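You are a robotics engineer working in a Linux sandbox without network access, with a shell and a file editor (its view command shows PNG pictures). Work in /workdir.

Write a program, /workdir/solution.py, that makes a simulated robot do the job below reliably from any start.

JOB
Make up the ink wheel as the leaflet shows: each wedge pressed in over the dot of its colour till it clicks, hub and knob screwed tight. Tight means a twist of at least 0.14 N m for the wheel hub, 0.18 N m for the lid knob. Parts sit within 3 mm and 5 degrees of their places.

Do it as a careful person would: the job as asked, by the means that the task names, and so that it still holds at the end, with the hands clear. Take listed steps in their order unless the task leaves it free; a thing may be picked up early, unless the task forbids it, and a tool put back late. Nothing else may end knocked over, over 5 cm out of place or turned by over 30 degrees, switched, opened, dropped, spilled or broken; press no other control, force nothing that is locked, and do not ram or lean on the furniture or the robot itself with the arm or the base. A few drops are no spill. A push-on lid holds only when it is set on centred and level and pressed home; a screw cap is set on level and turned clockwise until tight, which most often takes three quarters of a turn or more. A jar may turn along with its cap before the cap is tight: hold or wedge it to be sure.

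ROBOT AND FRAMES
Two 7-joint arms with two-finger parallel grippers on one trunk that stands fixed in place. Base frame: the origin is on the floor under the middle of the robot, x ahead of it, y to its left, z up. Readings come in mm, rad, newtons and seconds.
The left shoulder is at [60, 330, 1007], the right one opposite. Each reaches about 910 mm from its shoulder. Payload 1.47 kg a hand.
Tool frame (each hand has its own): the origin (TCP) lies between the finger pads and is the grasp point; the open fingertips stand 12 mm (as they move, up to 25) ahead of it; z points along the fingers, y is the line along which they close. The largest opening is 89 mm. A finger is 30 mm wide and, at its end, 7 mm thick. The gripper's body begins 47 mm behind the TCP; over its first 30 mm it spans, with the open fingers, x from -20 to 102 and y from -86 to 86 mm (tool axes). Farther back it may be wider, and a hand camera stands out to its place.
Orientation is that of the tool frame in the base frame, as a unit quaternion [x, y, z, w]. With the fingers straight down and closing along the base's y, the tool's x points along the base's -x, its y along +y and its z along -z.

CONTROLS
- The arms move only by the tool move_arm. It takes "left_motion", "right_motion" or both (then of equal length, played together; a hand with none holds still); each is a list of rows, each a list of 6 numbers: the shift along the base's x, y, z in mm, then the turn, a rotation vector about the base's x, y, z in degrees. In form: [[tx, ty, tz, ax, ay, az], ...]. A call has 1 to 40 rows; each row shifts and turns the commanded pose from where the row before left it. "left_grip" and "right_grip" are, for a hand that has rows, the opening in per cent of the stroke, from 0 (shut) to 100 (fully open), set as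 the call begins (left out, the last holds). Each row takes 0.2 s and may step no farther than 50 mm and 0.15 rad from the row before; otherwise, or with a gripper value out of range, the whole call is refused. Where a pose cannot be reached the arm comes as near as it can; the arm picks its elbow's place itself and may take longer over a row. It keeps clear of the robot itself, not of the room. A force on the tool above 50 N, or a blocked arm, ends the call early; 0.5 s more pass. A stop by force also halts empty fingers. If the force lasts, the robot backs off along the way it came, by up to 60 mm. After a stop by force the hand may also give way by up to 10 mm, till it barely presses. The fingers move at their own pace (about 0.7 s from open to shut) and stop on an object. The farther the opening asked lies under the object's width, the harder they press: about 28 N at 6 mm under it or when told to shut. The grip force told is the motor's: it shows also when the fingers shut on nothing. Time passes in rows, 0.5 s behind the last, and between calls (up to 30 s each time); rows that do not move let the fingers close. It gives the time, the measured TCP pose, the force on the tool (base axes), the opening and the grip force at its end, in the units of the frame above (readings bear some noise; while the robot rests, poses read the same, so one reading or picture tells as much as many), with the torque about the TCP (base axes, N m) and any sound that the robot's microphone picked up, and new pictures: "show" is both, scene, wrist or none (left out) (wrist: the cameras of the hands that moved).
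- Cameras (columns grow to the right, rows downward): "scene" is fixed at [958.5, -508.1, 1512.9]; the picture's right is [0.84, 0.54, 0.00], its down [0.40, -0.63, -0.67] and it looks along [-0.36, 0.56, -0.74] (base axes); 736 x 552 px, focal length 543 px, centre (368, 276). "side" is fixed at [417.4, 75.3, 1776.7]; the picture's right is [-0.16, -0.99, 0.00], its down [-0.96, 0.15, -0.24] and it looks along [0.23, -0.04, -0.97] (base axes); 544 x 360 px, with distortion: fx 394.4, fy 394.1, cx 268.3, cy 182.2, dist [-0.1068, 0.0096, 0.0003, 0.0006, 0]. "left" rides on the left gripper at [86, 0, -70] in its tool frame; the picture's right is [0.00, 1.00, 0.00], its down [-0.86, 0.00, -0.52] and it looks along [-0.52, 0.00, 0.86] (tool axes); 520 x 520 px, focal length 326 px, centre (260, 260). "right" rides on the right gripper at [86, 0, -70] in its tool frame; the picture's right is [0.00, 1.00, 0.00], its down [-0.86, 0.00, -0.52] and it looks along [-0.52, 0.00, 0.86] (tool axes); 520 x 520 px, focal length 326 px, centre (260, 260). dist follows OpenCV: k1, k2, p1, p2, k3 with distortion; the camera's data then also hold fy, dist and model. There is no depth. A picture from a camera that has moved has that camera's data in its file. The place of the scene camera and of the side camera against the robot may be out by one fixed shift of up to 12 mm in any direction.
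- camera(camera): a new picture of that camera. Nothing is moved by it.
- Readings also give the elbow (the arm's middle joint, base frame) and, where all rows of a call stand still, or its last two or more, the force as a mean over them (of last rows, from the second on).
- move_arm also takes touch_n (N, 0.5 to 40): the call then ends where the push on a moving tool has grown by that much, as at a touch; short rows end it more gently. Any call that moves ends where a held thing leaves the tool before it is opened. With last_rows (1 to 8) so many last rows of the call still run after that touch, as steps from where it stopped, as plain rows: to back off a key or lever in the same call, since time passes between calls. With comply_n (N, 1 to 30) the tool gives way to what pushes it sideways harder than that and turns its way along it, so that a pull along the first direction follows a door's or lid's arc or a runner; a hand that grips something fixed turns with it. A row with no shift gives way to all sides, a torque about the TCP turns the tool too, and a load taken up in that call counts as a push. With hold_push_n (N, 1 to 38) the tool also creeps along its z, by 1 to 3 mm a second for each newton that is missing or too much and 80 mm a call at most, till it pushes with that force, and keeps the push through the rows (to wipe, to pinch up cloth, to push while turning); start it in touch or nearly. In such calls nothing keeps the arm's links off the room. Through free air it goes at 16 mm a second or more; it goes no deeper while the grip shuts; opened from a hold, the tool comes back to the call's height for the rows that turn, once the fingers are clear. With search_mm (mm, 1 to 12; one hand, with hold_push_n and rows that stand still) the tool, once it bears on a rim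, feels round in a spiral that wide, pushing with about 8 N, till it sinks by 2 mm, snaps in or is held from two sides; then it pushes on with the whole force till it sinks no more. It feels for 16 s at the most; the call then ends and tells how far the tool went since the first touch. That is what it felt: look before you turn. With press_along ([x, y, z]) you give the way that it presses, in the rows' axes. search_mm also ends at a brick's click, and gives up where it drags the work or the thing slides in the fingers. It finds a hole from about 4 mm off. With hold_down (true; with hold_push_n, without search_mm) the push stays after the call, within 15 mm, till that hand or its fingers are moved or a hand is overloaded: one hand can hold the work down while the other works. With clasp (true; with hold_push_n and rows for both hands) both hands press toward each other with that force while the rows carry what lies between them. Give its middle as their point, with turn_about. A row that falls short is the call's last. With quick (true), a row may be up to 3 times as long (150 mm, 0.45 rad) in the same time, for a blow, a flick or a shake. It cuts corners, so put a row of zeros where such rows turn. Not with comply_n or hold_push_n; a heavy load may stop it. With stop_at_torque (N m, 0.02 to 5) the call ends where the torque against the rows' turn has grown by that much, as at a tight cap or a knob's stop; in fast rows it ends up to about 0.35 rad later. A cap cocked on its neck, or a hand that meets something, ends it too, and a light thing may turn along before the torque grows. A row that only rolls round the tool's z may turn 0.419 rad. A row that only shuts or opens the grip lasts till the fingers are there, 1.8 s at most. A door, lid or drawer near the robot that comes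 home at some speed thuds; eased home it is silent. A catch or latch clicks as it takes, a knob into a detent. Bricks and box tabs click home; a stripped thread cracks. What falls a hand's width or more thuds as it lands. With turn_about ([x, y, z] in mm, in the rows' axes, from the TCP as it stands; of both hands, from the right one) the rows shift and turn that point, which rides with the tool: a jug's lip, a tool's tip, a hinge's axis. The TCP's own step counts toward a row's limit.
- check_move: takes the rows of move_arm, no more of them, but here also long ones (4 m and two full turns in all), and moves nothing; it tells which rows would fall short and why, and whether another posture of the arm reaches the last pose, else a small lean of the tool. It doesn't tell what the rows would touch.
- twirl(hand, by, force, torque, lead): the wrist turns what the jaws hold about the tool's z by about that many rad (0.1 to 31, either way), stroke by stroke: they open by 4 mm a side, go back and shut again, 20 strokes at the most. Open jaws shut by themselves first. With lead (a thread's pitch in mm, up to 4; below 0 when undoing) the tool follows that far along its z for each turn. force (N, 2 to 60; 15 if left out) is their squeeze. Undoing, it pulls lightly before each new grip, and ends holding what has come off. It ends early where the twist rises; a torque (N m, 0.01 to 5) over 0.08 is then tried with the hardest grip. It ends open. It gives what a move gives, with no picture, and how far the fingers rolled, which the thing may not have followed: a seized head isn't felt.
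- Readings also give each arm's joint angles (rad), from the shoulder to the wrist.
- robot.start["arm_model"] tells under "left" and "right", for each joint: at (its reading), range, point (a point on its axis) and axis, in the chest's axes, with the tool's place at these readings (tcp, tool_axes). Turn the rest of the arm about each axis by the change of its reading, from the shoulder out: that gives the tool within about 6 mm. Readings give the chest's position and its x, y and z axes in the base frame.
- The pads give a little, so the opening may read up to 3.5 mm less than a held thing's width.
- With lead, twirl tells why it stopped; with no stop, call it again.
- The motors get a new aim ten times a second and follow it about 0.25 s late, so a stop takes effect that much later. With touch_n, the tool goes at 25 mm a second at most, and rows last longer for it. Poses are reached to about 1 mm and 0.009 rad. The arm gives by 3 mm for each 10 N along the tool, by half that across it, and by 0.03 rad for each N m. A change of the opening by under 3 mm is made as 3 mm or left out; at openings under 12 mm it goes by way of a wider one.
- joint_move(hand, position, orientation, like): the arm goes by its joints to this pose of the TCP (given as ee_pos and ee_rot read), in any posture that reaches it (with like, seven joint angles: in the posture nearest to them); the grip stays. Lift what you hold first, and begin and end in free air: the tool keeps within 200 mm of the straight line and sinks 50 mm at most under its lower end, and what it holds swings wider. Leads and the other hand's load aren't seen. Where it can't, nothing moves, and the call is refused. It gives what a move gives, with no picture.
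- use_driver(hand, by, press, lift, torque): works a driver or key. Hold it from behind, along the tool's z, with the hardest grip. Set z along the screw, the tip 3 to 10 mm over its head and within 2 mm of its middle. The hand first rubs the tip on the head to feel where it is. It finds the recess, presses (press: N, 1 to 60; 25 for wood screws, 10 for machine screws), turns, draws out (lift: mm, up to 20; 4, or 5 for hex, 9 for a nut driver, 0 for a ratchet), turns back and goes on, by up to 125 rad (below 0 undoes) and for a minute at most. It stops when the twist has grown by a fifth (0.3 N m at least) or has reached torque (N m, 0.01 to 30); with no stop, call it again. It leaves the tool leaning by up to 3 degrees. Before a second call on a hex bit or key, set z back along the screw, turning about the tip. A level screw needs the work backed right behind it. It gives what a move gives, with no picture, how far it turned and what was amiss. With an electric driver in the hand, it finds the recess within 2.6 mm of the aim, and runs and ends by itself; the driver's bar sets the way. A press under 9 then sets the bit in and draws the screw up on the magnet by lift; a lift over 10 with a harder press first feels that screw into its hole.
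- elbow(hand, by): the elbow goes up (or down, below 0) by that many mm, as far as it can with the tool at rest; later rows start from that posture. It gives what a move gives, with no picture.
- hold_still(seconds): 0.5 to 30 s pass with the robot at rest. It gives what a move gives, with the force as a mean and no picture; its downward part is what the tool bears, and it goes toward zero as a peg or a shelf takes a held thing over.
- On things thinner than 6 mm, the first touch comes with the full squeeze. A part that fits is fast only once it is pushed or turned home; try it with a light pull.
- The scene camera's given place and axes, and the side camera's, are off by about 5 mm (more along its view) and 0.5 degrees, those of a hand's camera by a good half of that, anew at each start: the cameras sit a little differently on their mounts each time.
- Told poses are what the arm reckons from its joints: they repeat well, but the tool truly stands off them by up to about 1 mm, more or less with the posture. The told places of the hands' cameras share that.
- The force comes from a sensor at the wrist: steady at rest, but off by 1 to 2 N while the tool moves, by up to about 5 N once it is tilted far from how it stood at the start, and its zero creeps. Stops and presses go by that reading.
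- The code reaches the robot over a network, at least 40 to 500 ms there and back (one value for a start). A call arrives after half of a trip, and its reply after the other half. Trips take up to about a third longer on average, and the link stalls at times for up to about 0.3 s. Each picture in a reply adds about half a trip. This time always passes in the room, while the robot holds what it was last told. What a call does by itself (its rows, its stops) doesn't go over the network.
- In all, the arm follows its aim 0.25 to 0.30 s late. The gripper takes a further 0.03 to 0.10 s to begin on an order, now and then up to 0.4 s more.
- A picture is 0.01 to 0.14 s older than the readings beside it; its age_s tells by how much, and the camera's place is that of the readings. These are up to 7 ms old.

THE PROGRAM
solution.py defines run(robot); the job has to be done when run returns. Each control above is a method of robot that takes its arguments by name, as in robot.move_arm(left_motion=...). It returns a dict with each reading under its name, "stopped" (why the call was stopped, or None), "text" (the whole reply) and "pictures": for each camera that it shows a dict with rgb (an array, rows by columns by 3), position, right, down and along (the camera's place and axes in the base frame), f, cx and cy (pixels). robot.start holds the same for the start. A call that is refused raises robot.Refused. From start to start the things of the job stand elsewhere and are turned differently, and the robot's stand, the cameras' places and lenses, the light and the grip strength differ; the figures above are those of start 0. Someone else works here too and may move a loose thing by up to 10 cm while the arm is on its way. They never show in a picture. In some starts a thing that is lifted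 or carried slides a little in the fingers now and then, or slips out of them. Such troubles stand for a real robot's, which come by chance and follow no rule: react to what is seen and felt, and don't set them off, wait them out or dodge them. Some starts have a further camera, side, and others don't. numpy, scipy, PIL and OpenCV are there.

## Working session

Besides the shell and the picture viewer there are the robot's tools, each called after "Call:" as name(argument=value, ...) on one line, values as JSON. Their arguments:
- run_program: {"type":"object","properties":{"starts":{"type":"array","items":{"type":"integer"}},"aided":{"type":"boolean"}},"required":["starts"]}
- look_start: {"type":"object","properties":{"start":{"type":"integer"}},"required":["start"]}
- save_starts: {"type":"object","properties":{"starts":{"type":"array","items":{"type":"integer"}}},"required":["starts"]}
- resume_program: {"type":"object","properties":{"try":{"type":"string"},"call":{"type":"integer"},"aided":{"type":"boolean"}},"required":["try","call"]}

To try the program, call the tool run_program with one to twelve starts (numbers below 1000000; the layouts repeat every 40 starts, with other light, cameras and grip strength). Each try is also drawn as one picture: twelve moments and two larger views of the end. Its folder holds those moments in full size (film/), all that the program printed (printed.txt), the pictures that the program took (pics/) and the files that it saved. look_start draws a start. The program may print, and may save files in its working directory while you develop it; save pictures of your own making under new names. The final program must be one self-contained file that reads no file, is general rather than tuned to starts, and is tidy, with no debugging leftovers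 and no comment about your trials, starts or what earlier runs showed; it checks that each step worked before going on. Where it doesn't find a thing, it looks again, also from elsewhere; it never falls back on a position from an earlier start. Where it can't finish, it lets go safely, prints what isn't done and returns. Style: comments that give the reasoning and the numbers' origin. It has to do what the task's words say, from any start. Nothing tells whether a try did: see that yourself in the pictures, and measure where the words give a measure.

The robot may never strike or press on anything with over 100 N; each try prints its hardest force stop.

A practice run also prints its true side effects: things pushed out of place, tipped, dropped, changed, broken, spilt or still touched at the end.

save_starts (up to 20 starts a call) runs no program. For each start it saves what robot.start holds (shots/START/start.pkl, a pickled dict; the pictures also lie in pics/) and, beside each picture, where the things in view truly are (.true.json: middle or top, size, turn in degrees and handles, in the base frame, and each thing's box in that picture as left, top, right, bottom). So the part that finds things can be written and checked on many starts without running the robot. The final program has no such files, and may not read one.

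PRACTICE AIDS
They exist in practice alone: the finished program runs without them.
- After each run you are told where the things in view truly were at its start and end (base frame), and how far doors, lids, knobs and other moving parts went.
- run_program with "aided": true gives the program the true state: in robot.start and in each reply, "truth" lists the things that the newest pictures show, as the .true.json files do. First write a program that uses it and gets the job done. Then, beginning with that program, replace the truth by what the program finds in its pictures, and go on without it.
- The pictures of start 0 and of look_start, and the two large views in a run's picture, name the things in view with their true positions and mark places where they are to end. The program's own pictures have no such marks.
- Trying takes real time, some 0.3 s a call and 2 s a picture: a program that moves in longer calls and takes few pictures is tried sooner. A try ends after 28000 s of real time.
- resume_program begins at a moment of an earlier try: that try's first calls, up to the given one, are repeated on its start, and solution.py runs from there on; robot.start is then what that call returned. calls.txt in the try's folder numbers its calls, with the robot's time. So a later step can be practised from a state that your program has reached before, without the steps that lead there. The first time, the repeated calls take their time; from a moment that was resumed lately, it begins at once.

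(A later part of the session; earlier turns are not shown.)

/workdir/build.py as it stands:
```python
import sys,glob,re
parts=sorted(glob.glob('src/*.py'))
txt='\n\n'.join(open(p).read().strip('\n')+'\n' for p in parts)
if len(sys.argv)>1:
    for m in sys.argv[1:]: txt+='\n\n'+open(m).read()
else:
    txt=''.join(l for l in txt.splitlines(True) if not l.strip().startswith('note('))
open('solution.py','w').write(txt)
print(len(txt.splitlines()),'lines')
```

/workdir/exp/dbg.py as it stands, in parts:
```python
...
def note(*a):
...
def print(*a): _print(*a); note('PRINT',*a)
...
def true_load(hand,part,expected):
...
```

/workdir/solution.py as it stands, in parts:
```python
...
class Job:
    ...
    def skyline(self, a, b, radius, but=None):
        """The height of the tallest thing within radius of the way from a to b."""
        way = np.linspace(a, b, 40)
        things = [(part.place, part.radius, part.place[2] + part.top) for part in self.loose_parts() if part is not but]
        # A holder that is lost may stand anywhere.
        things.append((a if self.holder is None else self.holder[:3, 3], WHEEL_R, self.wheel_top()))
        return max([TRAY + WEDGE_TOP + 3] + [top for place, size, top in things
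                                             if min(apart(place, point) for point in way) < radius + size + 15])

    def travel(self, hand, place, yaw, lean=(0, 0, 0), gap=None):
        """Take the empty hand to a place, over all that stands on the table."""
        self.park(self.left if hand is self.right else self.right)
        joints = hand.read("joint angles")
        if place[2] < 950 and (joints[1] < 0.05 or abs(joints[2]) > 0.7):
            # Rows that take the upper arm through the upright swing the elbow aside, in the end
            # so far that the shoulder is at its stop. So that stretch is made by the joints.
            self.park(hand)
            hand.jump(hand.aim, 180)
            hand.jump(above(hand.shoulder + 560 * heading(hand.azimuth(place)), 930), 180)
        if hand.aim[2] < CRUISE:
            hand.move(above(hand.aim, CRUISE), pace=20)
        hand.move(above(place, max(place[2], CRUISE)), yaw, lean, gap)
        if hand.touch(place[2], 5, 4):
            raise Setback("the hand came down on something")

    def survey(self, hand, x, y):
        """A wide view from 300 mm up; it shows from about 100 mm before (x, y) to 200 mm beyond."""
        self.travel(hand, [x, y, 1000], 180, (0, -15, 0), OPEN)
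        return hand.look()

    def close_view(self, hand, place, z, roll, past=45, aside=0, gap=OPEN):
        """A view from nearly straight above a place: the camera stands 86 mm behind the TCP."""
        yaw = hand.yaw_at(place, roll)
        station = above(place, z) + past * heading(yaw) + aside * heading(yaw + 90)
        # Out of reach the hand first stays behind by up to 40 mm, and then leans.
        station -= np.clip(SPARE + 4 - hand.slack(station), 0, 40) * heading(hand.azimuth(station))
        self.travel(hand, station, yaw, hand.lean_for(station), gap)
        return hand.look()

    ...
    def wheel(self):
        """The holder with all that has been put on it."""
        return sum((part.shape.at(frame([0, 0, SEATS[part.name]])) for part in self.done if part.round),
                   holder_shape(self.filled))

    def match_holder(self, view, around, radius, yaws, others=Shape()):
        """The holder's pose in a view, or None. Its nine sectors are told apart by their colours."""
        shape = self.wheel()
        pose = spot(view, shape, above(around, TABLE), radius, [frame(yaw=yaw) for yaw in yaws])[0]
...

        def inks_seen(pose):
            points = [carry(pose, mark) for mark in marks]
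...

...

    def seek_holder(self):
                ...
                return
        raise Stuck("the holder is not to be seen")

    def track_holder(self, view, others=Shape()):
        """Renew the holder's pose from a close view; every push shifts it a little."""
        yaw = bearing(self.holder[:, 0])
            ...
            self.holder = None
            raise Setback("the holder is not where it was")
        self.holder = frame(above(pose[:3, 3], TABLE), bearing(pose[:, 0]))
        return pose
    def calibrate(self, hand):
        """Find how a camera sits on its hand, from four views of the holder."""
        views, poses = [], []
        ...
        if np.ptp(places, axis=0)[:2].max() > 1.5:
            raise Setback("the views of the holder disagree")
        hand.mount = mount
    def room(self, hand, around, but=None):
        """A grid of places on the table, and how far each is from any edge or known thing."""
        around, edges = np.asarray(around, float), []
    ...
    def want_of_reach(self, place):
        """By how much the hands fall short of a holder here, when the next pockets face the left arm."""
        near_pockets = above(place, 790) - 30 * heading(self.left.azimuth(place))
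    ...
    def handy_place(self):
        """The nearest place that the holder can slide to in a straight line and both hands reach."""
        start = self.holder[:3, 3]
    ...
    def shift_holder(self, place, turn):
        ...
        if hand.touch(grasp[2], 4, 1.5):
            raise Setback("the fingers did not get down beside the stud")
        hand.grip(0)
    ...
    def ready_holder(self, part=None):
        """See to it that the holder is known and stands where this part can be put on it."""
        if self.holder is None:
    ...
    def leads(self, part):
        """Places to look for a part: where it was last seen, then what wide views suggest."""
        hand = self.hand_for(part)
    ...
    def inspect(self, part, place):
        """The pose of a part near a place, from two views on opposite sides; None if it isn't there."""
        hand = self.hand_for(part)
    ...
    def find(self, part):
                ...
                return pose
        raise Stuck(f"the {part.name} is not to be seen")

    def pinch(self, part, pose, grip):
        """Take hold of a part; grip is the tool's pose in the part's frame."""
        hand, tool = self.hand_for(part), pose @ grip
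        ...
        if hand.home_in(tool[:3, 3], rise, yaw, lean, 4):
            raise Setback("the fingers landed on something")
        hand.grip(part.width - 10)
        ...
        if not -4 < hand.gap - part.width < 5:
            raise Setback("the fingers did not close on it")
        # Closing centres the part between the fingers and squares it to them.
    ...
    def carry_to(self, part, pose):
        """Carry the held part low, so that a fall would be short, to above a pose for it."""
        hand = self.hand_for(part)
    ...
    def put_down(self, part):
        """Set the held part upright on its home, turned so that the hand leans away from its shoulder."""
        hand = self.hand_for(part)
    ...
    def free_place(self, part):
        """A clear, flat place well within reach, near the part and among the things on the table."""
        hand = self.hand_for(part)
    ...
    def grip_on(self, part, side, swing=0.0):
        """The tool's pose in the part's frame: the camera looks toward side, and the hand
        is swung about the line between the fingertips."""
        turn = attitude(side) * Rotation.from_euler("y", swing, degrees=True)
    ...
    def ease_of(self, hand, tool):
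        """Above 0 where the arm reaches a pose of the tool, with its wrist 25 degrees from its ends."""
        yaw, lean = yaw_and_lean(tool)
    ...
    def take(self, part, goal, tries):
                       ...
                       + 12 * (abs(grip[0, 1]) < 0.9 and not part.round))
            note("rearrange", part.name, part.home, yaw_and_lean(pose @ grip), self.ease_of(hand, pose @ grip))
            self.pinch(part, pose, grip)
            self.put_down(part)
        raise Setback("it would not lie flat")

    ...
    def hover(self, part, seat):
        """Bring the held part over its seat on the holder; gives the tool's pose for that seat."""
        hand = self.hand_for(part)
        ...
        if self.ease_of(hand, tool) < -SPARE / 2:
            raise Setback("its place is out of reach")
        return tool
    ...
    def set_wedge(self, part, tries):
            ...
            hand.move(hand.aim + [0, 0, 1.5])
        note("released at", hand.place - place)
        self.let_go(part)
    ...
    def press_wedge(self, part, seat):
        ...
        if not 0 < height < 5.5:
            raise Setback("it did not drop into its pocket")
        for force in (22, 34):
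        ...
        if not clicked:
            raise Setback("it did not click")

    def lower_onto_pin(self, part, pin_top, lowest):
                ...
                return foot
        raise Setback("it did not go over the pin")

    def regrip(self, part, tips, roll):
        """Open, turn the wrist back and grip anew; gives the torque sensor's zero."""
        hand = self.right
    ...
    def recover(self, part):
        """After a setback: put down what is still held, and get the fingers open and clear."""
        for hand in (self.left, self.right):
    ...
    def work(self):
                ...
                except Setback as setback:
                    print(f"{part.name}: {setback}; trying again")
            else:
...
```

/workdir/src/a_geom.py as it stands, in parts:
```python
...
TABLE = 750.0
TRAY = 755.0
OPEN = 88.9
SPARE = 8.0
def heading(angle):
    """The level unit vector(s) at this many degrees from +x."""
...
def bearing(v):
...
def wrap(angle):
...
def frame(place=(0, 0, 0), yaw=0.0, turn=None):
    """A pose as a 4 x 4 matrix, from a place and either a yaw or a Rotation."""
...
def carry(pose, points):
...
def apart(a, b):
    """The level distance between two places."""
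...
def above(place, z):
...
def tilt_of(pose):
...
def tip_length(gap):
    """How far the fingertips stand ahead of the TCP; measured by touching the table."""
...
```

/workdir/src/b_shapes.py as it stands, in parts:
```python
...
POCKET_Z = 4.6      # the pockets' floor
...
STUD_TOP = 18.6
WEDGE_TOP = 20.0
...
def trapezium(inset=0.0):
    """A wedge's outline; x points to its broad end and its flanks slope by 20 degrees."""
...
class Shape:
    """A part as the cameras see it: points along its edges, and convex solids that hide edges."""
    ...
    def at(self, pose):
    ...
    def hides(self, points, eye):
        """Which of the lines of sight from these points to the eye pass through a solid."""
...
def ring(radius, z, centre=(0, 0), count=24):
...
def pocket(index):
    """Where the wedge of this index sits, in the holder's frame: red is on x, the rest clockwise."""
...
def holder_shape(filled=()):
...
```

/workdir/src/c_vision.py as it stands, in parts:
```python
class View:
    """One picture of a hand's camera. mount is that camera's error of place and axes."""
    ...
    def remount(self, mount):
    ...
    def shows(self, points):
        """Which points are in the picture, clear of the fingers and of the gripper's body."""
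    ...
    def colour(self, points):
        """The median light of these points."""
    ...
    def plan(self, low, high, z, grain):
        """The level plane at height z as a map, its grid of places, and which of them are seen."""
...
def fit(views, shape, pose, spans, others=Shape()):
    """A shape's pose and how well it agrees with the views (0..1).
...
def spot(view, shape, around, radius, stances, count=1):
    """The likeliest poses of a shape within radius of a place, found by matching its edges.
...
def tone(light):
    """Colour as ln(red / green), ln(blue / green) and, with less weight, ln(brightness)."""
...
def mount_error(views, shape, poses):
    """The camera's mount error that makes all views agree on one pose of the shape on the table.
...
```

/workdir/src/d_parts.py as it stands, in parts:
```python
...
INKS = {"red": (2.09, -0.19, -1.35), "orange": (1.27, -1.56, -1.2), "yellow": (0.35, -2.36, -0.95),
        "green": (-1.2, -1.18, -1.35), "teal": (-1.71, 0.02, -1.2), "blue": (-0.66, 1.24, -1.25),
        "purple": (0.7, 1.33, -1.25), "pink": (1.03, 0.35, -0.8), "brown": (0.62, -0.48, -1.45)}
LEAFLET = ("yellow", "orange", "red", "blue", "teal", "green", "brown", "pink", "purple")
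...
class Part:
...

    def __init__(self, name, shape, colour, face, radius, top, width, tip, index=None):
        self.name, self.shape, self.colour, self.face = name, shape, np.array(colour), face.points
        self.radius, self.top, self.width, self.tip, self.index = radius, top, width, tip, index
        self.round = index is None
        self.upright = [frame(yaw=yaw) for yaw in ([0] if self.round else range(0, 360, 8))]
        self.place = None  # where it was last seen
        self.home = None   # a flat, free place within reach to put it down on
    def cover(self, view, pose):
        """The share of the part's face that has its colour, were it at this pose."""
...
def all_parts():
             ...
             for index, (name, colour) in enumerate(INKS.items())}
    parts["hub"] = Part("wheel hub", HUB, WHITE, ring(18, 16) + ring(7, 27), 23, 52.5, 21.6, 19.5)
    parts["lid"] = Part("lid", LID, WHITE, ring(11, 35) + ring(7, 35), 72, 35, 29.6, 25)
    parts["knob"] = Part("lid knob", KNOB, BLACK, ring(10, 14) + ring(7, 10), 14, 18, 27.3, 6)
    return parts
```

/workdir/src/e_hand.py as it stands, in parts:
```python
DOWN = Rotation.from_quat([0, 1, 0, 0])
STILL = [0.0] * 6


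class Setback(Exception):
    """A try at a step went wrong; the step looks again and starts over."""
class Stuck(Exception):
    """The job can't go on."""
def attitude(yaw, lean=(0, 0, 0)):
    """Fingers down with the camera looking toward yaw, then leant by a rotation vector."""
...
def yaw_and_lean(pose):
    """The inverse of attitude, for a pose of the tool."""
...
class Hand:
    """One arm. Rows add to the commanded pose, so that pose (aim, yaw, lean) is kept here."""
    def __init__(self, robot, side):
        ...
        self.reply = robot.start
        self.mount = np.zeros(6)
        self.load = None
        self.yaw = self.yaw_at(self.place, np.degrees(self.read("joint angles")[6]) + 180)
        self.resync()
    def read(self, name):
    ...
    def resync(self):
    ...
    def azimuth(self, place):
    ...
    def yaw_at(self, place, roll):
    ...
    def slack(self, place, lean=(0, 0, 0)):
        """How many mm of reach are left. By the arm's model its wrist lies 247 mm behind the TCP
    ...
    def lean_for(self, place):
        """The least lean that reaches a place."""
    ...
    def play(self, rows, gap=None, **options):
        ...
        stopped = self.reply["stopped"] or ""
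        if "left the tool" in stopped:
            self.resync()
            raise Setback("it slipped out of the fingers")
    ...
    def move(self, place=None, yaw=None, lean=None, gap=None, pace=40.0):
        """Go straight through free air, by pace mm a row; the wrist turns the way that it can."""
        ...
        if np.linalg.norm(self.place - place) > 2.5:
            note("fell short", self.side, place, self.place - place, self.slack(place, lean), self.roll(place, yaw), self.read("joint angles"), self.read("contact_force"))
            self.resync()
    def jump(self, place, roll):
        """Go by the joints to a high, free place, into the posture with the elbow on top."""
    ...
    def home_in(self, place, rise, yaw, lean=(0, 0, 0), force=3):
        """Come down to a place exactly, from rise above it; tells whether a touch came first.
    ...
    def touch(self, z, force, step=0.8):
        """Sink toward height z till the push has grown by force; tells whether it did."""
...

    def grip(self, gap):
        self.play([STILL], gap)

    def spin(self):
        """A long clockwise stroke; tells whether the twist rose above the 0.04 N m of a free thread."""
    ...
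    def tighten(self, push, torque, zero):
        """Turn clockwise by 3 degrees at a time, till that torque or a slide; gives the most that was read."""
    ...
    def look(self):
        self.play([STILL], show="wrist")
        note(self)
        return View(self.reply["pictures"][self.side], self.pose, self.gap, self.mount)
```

View /workdir/v/a.png

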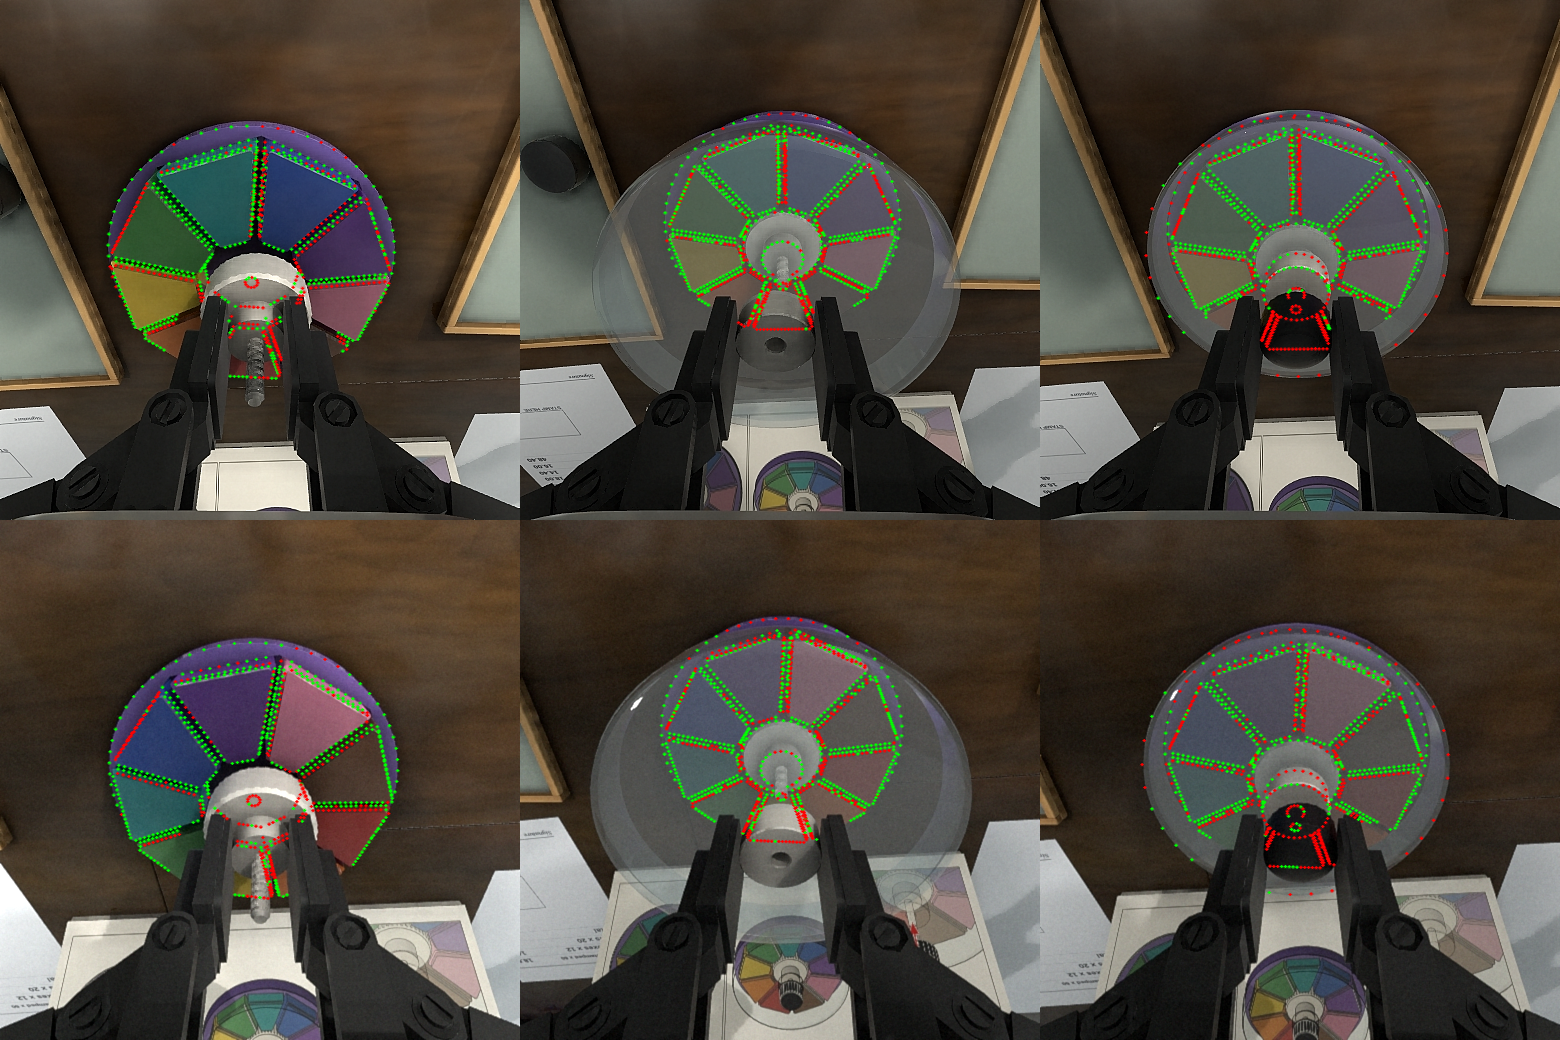

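```bash
cd /workdir
cp -r src src_v1 && python3 - <<'E'
import re
p='src/e_hand.py'; s=open(p).read()
s=s.replace('''STILL = [0.0] * 6
''','''STILL = [0.0] * 6
CAMERA = (86.25, 0, -69.9)  # a hand's camera in the tool's frame
''')
s=s.replace('''        self.mount = np.zeros(6)
        self.load = None
''','''        self.mount, self.shifts = np.zeros(6), []
        self.held, self.load = None, None  # the part in the fingers, and its pose in the tool's frame
''')
s=s.replace('''        if "left the tool" in stopped:
''','''        if "left the tool" in stopped or (self.held and self.gap < self.held.width - 6):
''')
s=s.replace('''        self.play([STILL], show="wrist")
        note(self)
        return View(self.reply["pictures"][self.side], self.pose, self.gap, self.mount)''','''        self.play([STILL], show="wrist")
        picture = self.reply["pictures"][self.side]
        # The told camera stands off the told tool by a steady shift of up to 1 mm. It is taken out,
        # or it would count twice whenever the hand turns round between picking and placing.
        self.shifts.append(picture["position"] - carry(self.pose, CAMERA))
        picture["position"] = picture["position"] - np.mean(self.shifts, 0)
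        note(self)
        return View(picture, self.pose, self.gap, self.mount)''')
s=s.replace('''    def grip(self, gap):
        self.play([STILL], gap)
''','''    def press(self, force):
        """Push down with this force from where the fingers touch; tells whether it snapped.

        Under 22 N the arm gives outward by about 2 mm and would take the work along, so the rows slant back.
        """
        back = -0.2 * heading(self.azimuth(self.aim))
        self.play([[back[0], back[1], -0.8, 0, 0, 0]] * 25, touch_n=force)
        self.resync()
        return "snap" in self.reply["text"]

    def grip(self, gap):
        self.play([STILL], gap)

    def release(self, gap):
        self.held = None
        self.grip(gap)
''')
open(p,'w').write(s)
E
cat > src/f_job.py <<'E'
WHEEL_R = 72.0
SEATED_TOP = TABLE + POCKET_Z + WEDGE_TOP
LEAD_IN = frame([5, 0, 0])
SIX_WAYS = {0: 2, 1: 2, 2: 5, 5: 4, 3: 4, 4: 4}


class Job:
    def __init__(self, robot):
        self.left, self.right = Hand(robot, "left"), Hand(robot, "right")
        self.parts = all_parts()
        self.holder = None   # its pose, with x toward the red dot
        self.fitted = []     # the parts that are on it
        self.tries = 0       # how often the present step has gone wrong

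    def hand_for(self, part):
        return self.right if part.round else self.left

    def loose_parts(self):
        return [part for part in self.parts.values() if part.place is not None and part not in self.fitted]

    def filled(self):
        return [part.index for part in self.fitted if not part.round]

    # Getting about

    def wheel_top(self):
        return TABLE + max([WEDGE_TOP + 8] + [part.seat + part.top for part in self.fitted if part.round])

    def cruise(self):
        """A height of the TCP at which the fingertips pass 15 mm over the hub's pin, on the tray or the wheel."""
        return max(TRAY + self.parts["hub"].top, self.wheel_top()) + tip_length(0) + 15

    def skyline(self, a, b, radius, but=None):
        """The height of the tallest thing within radius of the way from a to b."""
        way = np.linspace(a, b, 40)
        things = [(part.place, part.radius, part.place[2] + part.top) for part in self.loose_parts() if part is not but]
        # A holder that is lost may stand anywhere.
        things.append((a if self.holder is None else self.holder[:3, 3], WHEEL_R, self.wheel_top()))
        return max([TRAY + WEDGE_TOP + 3] + [top for place, size, top in things
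                                             if min(apart(place, point) for point in way) < radius + size + 15])

    def park(self, hand):
        place = [400, 400 * hand.sign, 1000]
        if apart(hand.aim, place) > 5:
            hand.move(above(hand.aim, max(hand.aim[2], self.cruise() + 20)))
            hand.move(place, 180, (0, 0, 0))

    def travel(self, hand, place, yaw, lean=(0, 0, 0), gap=None):
        """Take the empty hand to a place, over all that stands on the table."""
        self.park(self.left if hand is self.right else self.right)
        joints = hand.read("joint angles")
        if place[2] < 950 and (joints[1] < 0.05 or abs(joints[2]) > 0.7):
            # Rows that take the upper arm through the upright swing the elbow aside, in the end
            # so far that the shoulder is at its stop. So that stretch is made by the joints.
            self.park(hand)
            hand.jump(hand.aim, 180)
            hand.jump(above(hand.shoulder + 560 * heading(hand.azimuth(place)), 930), 180)
        if hand.aim[2] < self.cruise():
            hand.move(above(hand.aim, self.cruise()), pace=20)
        hand.move(above(place, max(place[2], self.cruise())), yaw, lean, gap)
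        if hand.touch(place[2], 5, 4):
            raise Setback("the hand came down on something")

    def survey(self, hand, x, y):
        """A wide view from 300 mm up; it shows from about 100 mm before (x, y) to 200 mm beyond."""
        self.travel(hand, [x, y, 1000], 180, (0, -15, 0), OPEN)
        return hand.look()

    def close_view(self, hand, place, z, roll, past=45, aside=0):
        """A view from nearly straight above a place: the camera stands 86 mm behind the TCP."""
        yaw = hand.yaw_at(place, roll)
        station = above(place, max(z, self.cruise())) + past * heading(yaw) + aside * heading(yaw + 90)
        # Out of reach the hand first stays behind by up to 40 mm, and then leans.
        station -= np.clip(SPARE + 4 - hand.slack(station), 0, 40) * heading(hand.azimuth(station))
        self.travel(hand, station, yaw, hand.lean_for(station), OPEN)
        return hand.look()

    def stations(self, hand):
        return [(x, y * hand.sign) for x, y in ((600, 270), (490, 330), (600, 30), (490, 60), (580, 480), (690, 180), (560, -150))]

    # The holder

    def wheel(self):
        """The holder with all that has been put on it."""
        return sum((part.shape.at(frame([0, 0, part.seat])) for part in self.fitted if part.round),
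                   holder_shape(self.filled()))

    def inks_seen(self, view, pose):
        """How many pockets would show their own colour, by dot or wedge, with the holder at this pose."""
        count = 0
        for index, ink in enumerate(INKS.values()):
            mark = carry(pose @ pocket(index), ring(4, WEDGE_TOP * (index in self.filled()), (4, 0), 8).points)
            count += view.shows(mark).all() and np.linalg.norm(tone(view.colour(mark))[:2] - ink[:2]) < 0.5
        return count

    def match_holder(self, view, around, radius, yaws, others=Shape()):
        """The holder's pose in a view, or None. Its nine sectors are told apart by their colours."""
        shape = self.wheel()
        pose = spot(view, shape, above(around, TABLE), radius, [frame(yaw=yaw) for yaw in yaws])[0]
        pose = max((pose @ frame(yaw=40 * step) for step in range(9)), key=lambda pose: self.inks_seen(view, pose))
        pose, _ = fit([view], shape, pose, {0: 2.5, 1: 2.5, 2: 8}, others)
        pose, agreement = fit([view], shape, pose, {0: 1, 1: 1, 5: 3, 2: 1}, others)
        inks = self.inks_seen(view, pose)
        note("holder", pose, agreement, inks)
        # A bare holder agrees by 0.8, a full one through the clear lid by 0.35, a wrong place by 0.2.
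        # The lid washes out the colours, but from the hub on they no longer matter.
        confirmed = self.holder is not None and apart(pose[:3, 3], around) < 4 and agreement > 0.22
        found = agreement > 0.3 and (inks >= 3 or self.parts["hub"] in self.fitted)
        return pose if confirmed or found else None

    def seek_holder(self):
        for x, y in [(620, 0), (500, 0), (620, 150), (620, -180), (700, -30)]:
            view = self.survey(self.right, x, y)
            pose = self.match_holder(view, [x + 40, y], 190, np.arange(0, 360 if self.fitted else 40, 4))
            if pose is not None:
                self.holder = frame(above(pose[:3, 3], TABLE), bearing(pose[:, 0]))
                return
        raise Setback("the holder is not to be seen")

    def track_holder(self, view, others=Shape()):
        """Renew the holder's pose from a close view; every push shifts it a little."""
        yaw = bearing(self.holder[:, 0])
        pose = self.match_holder(view, self.holder[:3, 3], 25, yaw + np.arange(-20, 21, 4), others)
        if pose is None:
            self.holder = None
            raise Setback("the holder is not where it was")
        self.holder = frame(above(pose[:3, 3], TABLE), bearing(pose[:, 0]))
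        return pose

    def view_holder(self, hand):
        view = self.close_view(hand, self.holder[:3, 3], 860, 180, 30)
        self.track_holder(view)
        return view

    def calibrate(self, hand):
        """Find how a camera sits on its hand, from four views of the holder."""
        views, poses = [], []
        for roll, aside in ((60, 0), (180, 45), (180, -45), (300, 0)):
            views.append(self.close_view(hand, self.holder[:3, 3], 870, roll, 30, aside))
            poses.append(self.track_holder(views[-1]))
        mount = mount_error(views, self.wheel(), poses)
        places = []
        for view in views:
            view.remount(mount)
            places.append(self.track_holder(view)[:3, 3])
        note("mount", hand.side, mount, np.ptp(places, axis=0))
        if np.ptp(places, axis=0)[:2].max() > 1.5:
            raise Setback("the views of the holder disagree")
        hand.mount = mount

    def room(self, hand, around, but=None):
        """A grid of places on the table, and how far each is from any edge or known thing."""
        around, edges = np.asarray(around, float), []
        for aside in (-40, 40):
            view = self.survey(hand, min(around[0] - 60, 660), around[1] + aside)
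            light, grid, seen = view.plan(around - 260, around + 260, TABLE + 3, 2.0)
            tones = cv2.GaussianBlur(tone(light), (0, 0), 1)
            step = np.linalg.norm(cv2.morphologyEx(tones, cv2.MORPH_GRADIENT, np.ones((4, 4))), axis=-1)
            # Rims and parts make a step of 0.9 or more, shadows one of 0.3.
            edges.append((step > 0.6) | ~seen)
        # A sheen on the table moves with the camera, so only what both views show counts.
        blocked = edges[0] & edges[1]
        blocked[np.linalg.norm((grid - self.holder[:3, 3])[..., :2], axis=-1) < WHEEL_R + 10] = but is not None
        for part in self.loose_parts():
            if part is not but:
                blocked |= np.linalg.norm((grid - part.place)[..., :2], axis=-1) < part.radius
        return grid, 2.0 * cv2.distanceTransform(np.pad(~blocked, 1).astype(np.uint8), cv2.DIST_L2, 5)[1:-1, 1:-1]

    def want_of_reach(self, place):
        """By how much the hands fall short of a holder here, when the next pockets face the left arm."""
        near_pockets = above(place, 790) - 30 * heading(self.left.azimuth(place))
        left = 2 * SPARE - self.left.slack(near_pockets) if len(self.filled()) < len(LEAFLET) else 0
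        return max(0, left, 2 * SPARE - self.right.slack(above(place, 785)))

    def handy_place(self):
        """The nearest place that the holder can slide to in a straight line and both hands reach."""
        start = self.holder[:3, 3]
        grid, clear = self.room(self.right, start)

        def clearance(place):
            return clear[tuple(np.rint((place - grid[0, 0])[:2] / 2).astype(int))]

        need = min(WHEEL_R + 4, clearance(start) - 2)
        places = [start + step * heading(angle) for step in range(0, 170, 5) for angle in range(0, 360, 10)]
        places.sort(key=lambda place: 10 * self.want_of_reach(place + [3, 0, 0]) + apart(place, start))
        return next(place for place in places if all(clearance(point) >= need for point in np.linspace(start, place, 20)))

    def shift_holder(self, place, turn):
        """Slide the holder by its stud or the hub's pin, and turn it; it is lifted by 1 mm so that it doesn't rub."""
        hand, hub = self.right, self.parts["hub"]
        self.view_holder(hand)
        start = self.holder[:3, 3]
        lean = hand.lean_for(above(start, 785))
        along = attitude(0, lean).apply([0, 0, 1])
        # The tips' low corner goes 7 mm down the stud, which is 3 mm over the plateau round it.
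        top = hub.seat + hub.top if hub in self.fitted else STUD_TOP
        grasp = start + [0, 0, top - 7 + 15 * np.hypot(*along[:2])] - tip_length(6) * along
        yaw = hand.yaw_at(start, 180 + turn / 2)
        self.travel(hand, grasp + [0, 0, 25], yaw, lean, 13)
        if hand.touch(grasp[2], 4, 1.5):
            raise Setback("the fingers did not get down beside the stud")
        hand.grip(0)
        hand.move(hand.aim + [0, 0, 1])
        hand.move(hand.aim + place - start, yaw + turn, pace=10)
        hand.move(hand.aim - [0, 0, 1])
        hand.grip(13)
        hand.move(hand.aim + [0, 0, 30], pace=10)
        self.holder = frame(place, bearing(self.holder[:, 0]) + turn)
        self.view_holder(hand)

    def ready_holder(self, part):
        """See to it that the holder is known and stands where this part can be put on it."""
        if self.holder is None:
            self.seek_holder()
        elif self.tries:
            self.view_holder(self.hand_for(part))
        if not self.right.mount.any():
            self.calibrate(self.right)
        if part in self.fitted:
            return
        for _ in range(3):
            if self.want_of_reach(self.holder[:3, 3]) < SPARE:
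                break
            self.shift_holder(self.handy_place(), 0)
        if part.round:
            return
        if not self.left.mount.any():
            self.calibrate(self.left)
        if self.left.slack(above((self.seat(part) @ LEAD_IN)[:3, 3], 790)) < SPARE:
            # The leaflet's steps fill three pockets in a row: turn the middle one to the left arm.
            place, middle = self.holder[:3, 3], part.index // 3 * 3 + 1
            self.shift_holder(place, wrap(self.left.azimuth(place) + 180 - bearing((self.holder @ pocket(middle))[:, 0])))

    def seat(self, part):
        return self.holder @ pocket(part.index)

    # Loose parts

    def take_stock(self):
        for hand in (self.left, self.right):
            x, y = self.stations(hand)[0]
            view = self.survey(hand, x, y)
            for part in self.parts.values():
                if self.hand_for(part) is hand:
                    sightings = part.sightings(view, [x + 30, y, TRAY], 250, 2)
                    if sightings and sightings[0][0] > 0.42:
                        part.place = sightings[0][1][:3, 3]
        note("stock", [part.name for part in self.parts.values() if part.place is None])

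    def leads(self, part):
        """Places to look for a part: where it was last seen, then what wide views suggest."""
        hand = self.hand_for(part)
        stations = self.stations(hand)
        if part.place is not None:
            yield part.place
            stations.insert(0, (np.clip(part.place[0] - 50, 450, 680), part.place[1]))
        for least in (0.3, 0.05):
            for x, y in stations:
                for score, pose in part.sightings(self.survey(hand, x, y), [x + 30, y, TRAY], 230, 3)[:2]:
                    note("lead", part.name, score, pose)
                    if score > least and hand.slack(pose[:3, 3] + [0, 0, 35], hand.outward(pose[:3, 3], 30)) > 0:
                        yield pose[:3, 3]

    def inspect(self, part, place):
        """The pose of a part near a place, from two views on opposite sides; None if it isn't there."""
        hand = self.hand_for(part)
        z = TRAY + part.top + 70
        rolls = sorted((90, 270), key=lambda roll: abs(roll - hand.roll(hand.aim, hand.yaw)))
        views = [self.close_view(hand, place, z, rolls[0])]
        sightings = part.sightings(views[0], place, 45, 2)
        if not sightings or sightings[0][0] < 0.1:
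            return None
        place = sightings[0][1][:3, 3]
        views.append(self.close_view(hand, place, z, rolls[1]))
        others = self.wheel().at(self.holder) if apart(place, self.holder[:3, 3]) < 2 * WHEEL_R else Shape()
        spans = {axis: span for axis, span in SIX_WAYS.items() if axis != 5 or not part.round}
        pose, agreement = fit(views, part.shape, sightings[0][1], spans, others)
        score = agreement * min(part.cover(view, pose) for view in views)
        note("inspect", part.name, sightings[0][0], pose, tilt_of(pose), agreement, score)
        if score < 0.3:
            return None
        ground = min((TABLE, TRAY), key=lambda z: abs(z - pose[2, 3]))
        if tilt_of(pose) < 4 and abs(pose[2, 3] - ground) < 2.4 and apart(place, self.holder[:3, 3]) > WHEEL_R:
            middle = carry(pose, [0, 0, part.top / 2])
            pose, _ = fit(views, part.shape, frame(above(middle, ground), bearing(pose[:, 0])), {0: 1, 1: 1} if part.round else {0: 1, 1: 1, 5: 2})
        return pose

    def find(self, part):
        for place in self.leads(part):
            pose = self.inspect(part, place)
            if pose is not None:
                part.place = pose[:3, 3]
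                return pose
        raise Stuck(f"the {part.name} is not to be seen")

    def pinch(self, part, pose, grip):
        """Take hold of a part; grip is the tool's pose in the part's frame."""
        hand, tool = self.hand_for(part), pose @ grip
        yaw, lean = yaw_and_lean(tool)
        rise = part.top - part.tip + 5
        self.travel(hand, tool[:3, 3] + [0, 0, rise + 8], yaw, lean, part.width + 12)
        if hand.home_in(tool[:3, 3], rise, yaw, lean, 4):
            raise Setback("the fingers landed on something")
        hand.grip(part.width - 10)
        note("pinch", part.name, hand.gap, np.linalg.inv(tool) @ hand.pose)
        if not -4 < hand.gap - part.width < 2.5:
            raise Setback("the fingers did not close on it")
        # Closing centres the part between the fingers and squares it to them.
        hand.held, hand.load = part, np.linalg.inv(hand.pose) @ pose
        hand.load[1, 3], hand.load[:3, :3] = 0, grip[:3, :3].T

    def carry_to(self, part, pose):
        """Carry the held part low, so that a fall would be short, to above a pose for it."""
        hand = self.hand_for(part)
        tool = pose @ np.linalg.inv(hand.load)
        z = self.skyline(hand.aim, tool[:3, 3], part.radius, part) + 6 + tool[2, 3] - pose[2, 3]
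        if hand.aim[2] < z:
            hand.move(above(hand.aim, z), pace=10)
        hand.move(above(tool[:3, 3], z), *yaw_and_lean(tool), pace=25)

    def let_go(self, part):
        hand = self.hand_for(part)
        part.place = above(carry(hand.pose, hand.load[:3, 3]), TRAY)
        hand.release(part.width + 7)
        hand.move(hand.aim + [0, 0, part.top - part.tip + 8], pace=6)

    def put_down(self, part):
        """Set the held part upright on its home, turned so that the hand leans away from its shoulder."""
        hand = self.hand_for(part)
        poses = [frame(part.home, yaw) for yaw in range(0, 360, 10)]

        def ease(pose):
            tool = pose @ np.linalg.inv(hand.load)
            yaw, lean = yaw_and_lean(tool)
            roll = hand.roll(part.home, yaw)
            return min(hand.slack(tool[:3, 3], lean), 200) - 1000 * (abs(roll - 180) > 150) - 0.01 * abs(abs(roll - 180) - 90)

        pose = max(poses, key=ease)
        self.carry_to(part, pose)
        hand.touch((pose @ np.linalg.inv(hand.load))[2, 3] - 8, 3, 1.5)
        self.let_go(part)

    def free_place(self, part):
        """A clear, flat place well within reach, near the part and among the things on the table."""
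        hand = self.hand_for(part)
        around = part.place - max(0, 70 - hand.slack(above(part.place, 790))) * heading(hand.azimuth(part.place))
        grid, clear = self.room(hand, around, part)
        places, clear = grid[::3, ::3].reshape(-1, 3), clear[::3, ::3].ravel()
        front = min(thing.place[0] for thing in self.parts.values() if thing.place is not None)
        cost = (np.linalg.norm(places - around, axis=1) + 30 * np.clip(part.radius + 14 - clear, 0, None)
                + 30 * np.clip(front - places[:, 0], 0, None)
                + 30 * np.clip([3 * SPARE - hand.slack(above(place, 790)) for place in places], 0, None))
        return above(places[cost.argmin()], TRAY)

    def grip_on(self, part, side, swing=0.0, higher=0.0):
        """The tool's pose in the part's frame: the camera looks toward side, and the hand
        is swung about the line between the fingertips."""
        turn = attitude(side) * Rotation.from_euler("y", swing, degrees=True)
        return frame([0, 0, part.tip + higher] - tip_length(part.width) * turn.apply([0, 0, 1]), turn=turn)

    def ease_of(self, hand, tool):
        """Above 0 where the arm reaches a pose of the tool, with its wrist 25 degrees from its ends."""
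        yaw, lean = yaw_and_lean(tool)
        return min(hand.slack(tool[:3, 3], lean) - SPARE, 155 - abs(hand.roll(tool[:3, 3], yaw) - 180))

    def fouls_wheel(self, part, tool):
        """Whether the fingertips, open or shut, would come within 1 mm of the wheel."""
        tips = [[x, side * (part.width / 2 + y), tip_length(part.width) + 1]
                for x in range(-15, 16, 5) for y in (0, 6, 13) for side in (1, -1)]
        return self.wheel().at(self.holder).hides(carry(tool, tips), above(tool[:3, 3], 5000)).any()

    def take(self, part, pose):
        """Pick up a part so that it can go to its seat. One that lies tilted or far off is first put right."""
        hand = self.hand_for(part)
        for _ in range(4):
            if part.round:
                pose = pose @ frame(yaw=hand.yaw_at(part.place, 90 + 45 * (self.tries % 4)) - bearing(pose[:, 0]) - 90)
            grips = [self.grip_on(part, side) for side in (90, -90)]
            if not part.round:
                goal = self.seat(part) @ LEAD_IN
                grips.sort(key=lambda grip: -min(self.ease_of(hand, pose @ grip), self.ease_of(hand, goal @ grip)))
            if pose[2, 3] in (TABLE, TRAY) and self.ease_of(hand, pose @ grips[0]) >= 0:
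                part.home = part.place
                return self.pinch(part, pose, grips[0])
            if part.home is None:
                part.home = self.free_place(part)
            # A wedge can also be held by one flank and the corner across from it.
            sides = range(0, 360, 15) if part.round else (90, -90, 20, -20, 160, -160)
            grips = [self.grip_on(part, side, swing, higher)
                     for higher in (0, 2, 4, 6) for swing in range(-12, 41, 4) for side in sides]
            grips.sort(key=lambda grip: 180 - tilt_of(pose @ grip) - 10 * min(0, self.ease_of(hand, pose @ grip))
                       + 12 * (abs(grip[0, 1]) < 0.9 and not part.round) + 3 * carry(grip, [0, 0, tip_length(part.width)])[2])
            grip = next((grip for grip in grips if not self.fouls_wheel(part, pose @ grip)), None)
            if grip is None:
                raise Setback("there is no room for the fingers")
            note("rearrange", part.name, part.home, yaw_and_lean(pose @ grip), self.ease_of(hand, pose @ grip), carry(grip, [0, 0, tip_length(part.width)]))
            self.pinch(part, pose, grip)
            self.put_down(part)
            pose = self.find(part)
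        raise Setback("it would not lie flat")

    def check_hold(self, view, part):
        """A part that has slid in the fingers has to be gripped anew."""
        expected = view.tool @ self.hand_for(part).load
        pose, agreement = fit([view], part.shape, expected, {1: 6})
        slid = (np.linalg.inv(expected) @ pose)[1, 3]
        note("in hand", part.name, slid, agreement, self.hand_for(part).gap, true_load(self.hand_for(part), part, expected))
        if abs(slid) > 2.2:
            raise Setback("it has slid in the fingers")

    def hover(self, part, seat):
        """Bring the held part over its seat on the holder; gives the tool's pose for that seat."""
        hand = self.hand_for(part)
        for _ in range(3):
            before = self.holder[:3, 3]
            self.carry_to(part, seat())
            view = hand.look()
            self.check_hold(view, part)
            self.track_holder(view, part.shape.at(view.tool @ hand.load))
            if apart(before, self.holder[:3, 3]) < 8:
                break
        tool = seat() @ np.linalg.inv(hand.load)
        if self.ease_of(hand, tool) < -SPARE / 2:
            raise Setback("its place is out of reach")
        return tool

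    # The wedges

    def set_wedge(self, part):
        pose = self.find(part)
        off = np.linalg.inv(self.seat(part)) @ pose
        # One that lies at its pocket is coaxed in twice before it is taken out again.
        if self.tries % 3 == 0 or np.hypot(*off[:2, 3]) > 8 or abs(bearing(off[:, 0])) > 15 or tilt_of(off) > 20:
            self.take(part, pose)
            self.slide_in(part)
        elif tilt_of(off) > 3.5:
            self.coax(part, pose)
        self.press_wedge(part)
        self.fitted.append(part)

    def slide_in(self, part):
        """Lay the held wedge on the rim, 5 mm out from its seat, and push it in with the outer finger.

        The pocket has 0.45 mm of play, but out there the dividers leave 2 mm more and guide it in.
        """
        hand = self.left
        tool = self.hover(part, lambda: self.seat(part) @ LEAD_IN)
        # The inner finger is wider than the wedge's narrow end, so it has to stay over the neighbours.
        place = above(tool[:3, 3], SEATED_TOP + tip_length(part.width) + 2)
        if hand.home_in(place, 7, yaw_and_lean(tool)[0], force=2):
            note("touched", hand.place - place)
            hand.move(hand.aim + [0, 0, 1.5])
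        note("released at", hand.place - place)
        part.place = self.seat(part)[:3, 3]
        hand.release(part.width + 10)
        note(hand.look() and "released")
        # 5 mm up to the wedge, 2.5 by which its top tips away, 5 to its seat, and 1 to spare.
        outward = self.seat(part)[:3, 0]
        hand.move(hand.aim - 13.5 * outward, pace=2)
        note(hand.look() and "pushed", hand.read("contact_force"))
        hand.move(hand.aim + 4 * outward + [0, 0, 3], pace=3)
        hand.move(hand.aim + [0, 0, 12], pace=6)

    def coax(self, part, pose):
        """Push a wedge that rests on a divider or the rim toward its low side, till it drops in."""
        hand = self.left
        downhill = heading(bearing(pose[:, 2]))
        corners = carry(pose, np.c_[trapezium(), np.full(4, WEDGE_TOP)])
        # The shut fingers are 14 mm thick, and pass 1 mm over a wedge that has dropped in.
        middle = above(carry(pose, [3, 0, WEDGE_TOP]), SEATED_TOP + 3.4 + tip_length(0))
        start = middle + (((corners - middle) @ downhill).min() - 7 - 3) * downhill
        yaw = min((bearing(downhill) + side for side in (90, -90)), key=lambda yaw: abs(hand.roll(start, yaw) - 180))
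        self.travel(hand, start + [0, 0, 15], yaw, hand.lean_for(start), 0)
        if hand.touch(start[2], 2):
            raise Setback("the fingers landed on something")
        note("coax", bearing(downhill), start - middle)
        hand.move(hand.aim + 18 * downhill, pace=2)
        hand.move(hand.aim + [0, 0, 15], pace=6)

    def press_wedge(self, part):
        hand = self.left
        flush = carry(self.seat(part), [4, 0, WEDGE_TOP + tip_length(0)])
        if apart(hand.aim, flush) > 30:
            self.travel(hand, flush + [0, 0, 15], hand.yaw_at(flush, 180), gap=0)
        hand.move(flush + [0, 0, 15], gap=0)
        hand.grip(0)
        hand.touch(flush[2] - 3, 2)
        height = hand.place[2] - flush[2]
        note("top at", height, hand.read("joint angles"))
        # Unpressed, it rests about 2 mm high; on a divider, 5 mm or more.
        if not -2.5 < height < 4:
            raise Setback("it did not drop into its pocket")
        clicked = hand.press(22) or hand.press(12)
        note("press", hand.place - flush, clicked, hand.read("contact_force"))
        hand.move(above(hand.aim, flush[2] + 5), pace=4)
        hand.touch(flush[2] - 3, 2)
        height = hand.place[2] - flush[2]
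        note("then at", height)
        hand.move(above(hand.aim, flush[2] + 15), pace=4)
        if not clicked and height > 0.7:
            raise Setback("it did not click")

    # Hub, lid and knob

    def put_on(self, part):
        """Lower a part over the wheel's pin. If it lands on the pin's top, it is tried a little aside."""
        hand = self.right
        self.take(part, self.find(part))

        def on_top():
            return frame(self.holder[:3, 3] + [0, 0, part.perch], hand.yaw_at(self.holder[:3, 3], 30) - 90)

        tool = self.hover(part, on_top)
        yaw, place = yaw_and_lean(tool)[0], tool[:3, 3]
        for radius, angle in [(0, 0)] + [(0.9, 60 * k) for k in range(6)] + [(1.8, 36 * k) for k in range(10)]:
            hand.home_in(place + radius * heading(angle) + [0, 0, 3], 6, yaw)
            hand.touch(place[2] - part.perch + part.seat - 3, 3)
            foot = part.perch + hand.place[2] - place[2]
            note("lowered", part.name, radius, angle, hand.place - place, foot)
            # Hub and knob stop on their threads, 4 mm over their seats.
            if abs(foot - part.seat - 4 * bool(part.torque)) < 2.5:
                self.let_go(part)
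                self.fitted.append(part)
                return
        raise Setback("it did not go over the pin")

    def regrip(self, part, roll):
        """Open, turn the wrist back and grip anew; gives the torque sensor's zero."""
        hand = self.right
        axis = above(hand.place, TABLE + part.seat + part.screw_tip + tip_length(part.width))
        hand.grip(part.width + 9)
        hand.resync()
        hand.move(axis + [0, 0, 12])
        if hand.home_in(axis, 5, hand.yaw_at(axis, roll)):
            raise Setback("the fingers landed on something")
        zero = hand.read("torque")[2]
        hand.grip(0)
        note("regrip", hand.place - axis, hand.gap, hand.read("contact_force"), zero)
        if abs(hand.gap - part.width) > 3:
            raise Setback("the fingers did not close on it")
        # The arm gives outward under each push and takes the wheel along: draw it back.
        hand.move(above(self.holder[:3, 3], axis[2]))
        return zero

    def screw_on(self, part):
        """Run the part down in long strokes, then tighten it slowly."""
        hand = self.right
        self.view_holder(hand)
        over = above(self.holder[:3, 3], self.cruise())
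        self.travel(hand, over, hand.yaw_at(over, 30), gap=part.width + 9)
        pushes, snug, twist = [11, 10, 13, 9, 12, 15, 11, 10], False, 0
        for _ in range(16):
            zero = self.regrip(part, 120 if snug else 30)
            if snug:
                twist = max(twist, hand.tighten(pushes[0], part.torque + 0.06, zero))
                snug = twist > 0.1
                pushes = pushes[snug:]
            else:
                snug = hand.spin()
            if twist >= part.torque + 0.06 or not pushes:
                break
        hand.grip(part.width + 9)
        hand.resync()
        hand.move(hand.aim + [0, 0, 30], pace=6)
        if twist < part.torque + 0.02:
            raise Setback("it did not get tight")
        if abs(self.height_of(self.holder[:3, 3], TABLE + part.seat + part.top)) > 2:
            raise Setback("it is not down on its seat")

    def height_of(self, place, expected):
        """How much higher than expected a thing's top is, felt with the shut fingers."""
        hand = self.right
        self.travel(hand, above(place, expected + tip_length(0) + 12), hand.yaw, gap=0)
        hand.grip(0)
        hand.touch(expected + tip_length(0) - 6, 2)
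        height = hand.place[2] - tip_length(0) - expected
        note("felt", expected, height)
        hand.move(hand.aim + [0, 0, 12], pace=6)
        return height

    # The whole job

    def recover(self):
        """After a setback: put down what is still held, and get the fingers open and clear."""
        for hand in (self.left, self.right):
            part = hand.held
            if part is not None:
                part.place = above(carry(hand.pose, hand.load[:3, 3]), TRAY)
                hand.release(part.width - 10)
                if hand.gap > part.width - 6:
                    hand.held = part
                    self.put_down(part)
            if hand.aim[2] < self.cruise() - 5:
                hand.grip(hand.gap + 6)
                hand.move(above(hand.aim, self.cruise()), pace=10)

    def steps(self):
        hub, lid, knob = (self.parts[name] for name in ("hub", "lid", "knob"))
        return ([("press in", self.set_wedge, self.parts[name]) for name in LEAFLET]
                + [("put on", self.put_on, hub), ("tighten", self.screw_on, hub), ("put on", self.put_on, lid),
                   ("put on", self.put_on, knob), ("tighten", self.screw_on, knob)])

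    def perform(self, step, part):
        for self.tries in range(9):
            try:
                self.recover()
                if not self.loose_parts() and not self.fitted:
                    self.take_stock()
                self.ready_holder(part)
                return step(part)
            except Setback as setback:
                print(f"{part.name}: {setback}")
        raise Stuck(f"no luck with the {part.name}")

    def withdraw(self):
        for _ in range(3):
            try:
                self.recover()
                for hand in (self.left, self.right):
                    self.park(hand)
                return
            except Setback as setback:
                print(f"withdrawing: {setback}")


def run(robot):
    job = Job(robot)
    steps = job.steps()
    try:
        while steps:
            job.perform(*steps[0][1:])
            steps.pop(0)
        print("The ink wheel is made up.")
    except (Stuck, robot.Refused) as reason:
        print(f"Stopped: {reason}. Not done: " + ", ".join(f"{verb} the {part.name}" for verb, _, part in steps))
    note(job)
    job.withdraw()
E
python3 - <<'E'
p='/workdir/src/d_parts.py'; s=open(p).read()
s=s.replace('''    def __init__(self, name, shape, colour, face, radius, top, width, tip, index=None):
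        self.name, self.shape, self.colour, self.face = name, shape, np.array(colour), face.points
        self.radius, self.top, self.width, self.tip, self.index = radius, top, width, tip, index
''','''    def __init__(self, name, shape, colour, face, radius, top, width, tip,
                 index=None, seat=None, perch=None, torque=None, screw_tip=None):
        self.name, self.shape, self.colour, self.face = name, shape, np.array(colour), face.points
        self.radius, self.top, self.width, self.tip, self.index = radius, top, width, tip, index
        self.seat, self.perch, self.torque, self.screw_tip = seat, perch, torque, screw_tip
''')
s=s.replace("23, 52.5, 21.6, 19.5)","23, 52.5, 21.6, 19.5,\n                        seat=8.7, perch=STUD_TOP, torque=0.14, screw_tip=22.3)")
s=s.replace("72, 35, 29.6, 25)","72, 35, 29.6, 25, seat=16, perch=38.5)")
s=s.replace("14, 18, 27.3, 6)","14, 17.2, 27.3, 6,\n                         seat=51, perch=61.3, torque=0.18, screw_tip=5.5)")
open(p,'w').write(s)
E
cat > exp/e7.py <<'E'
_ERR=[2.0,-2.0,0,3.0,-3.0,1.0,-2.5,2.5,4.0]
_sw=Job.set_wedge
def _set(self,part):
    global LEAD_IN
    t=_ERR[len(self.fitted)] if self.tries==0 else 0
    LEAD_IN=frame([5,t,0]); note('ERR',t); return _sw(self,part)
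Job.set_wedge=_set
E
python3 build.py exp/dbg.py exp/e7.py && python3 -c "import solution" && rm -f notes.txt
```

```text
1360 lines
```

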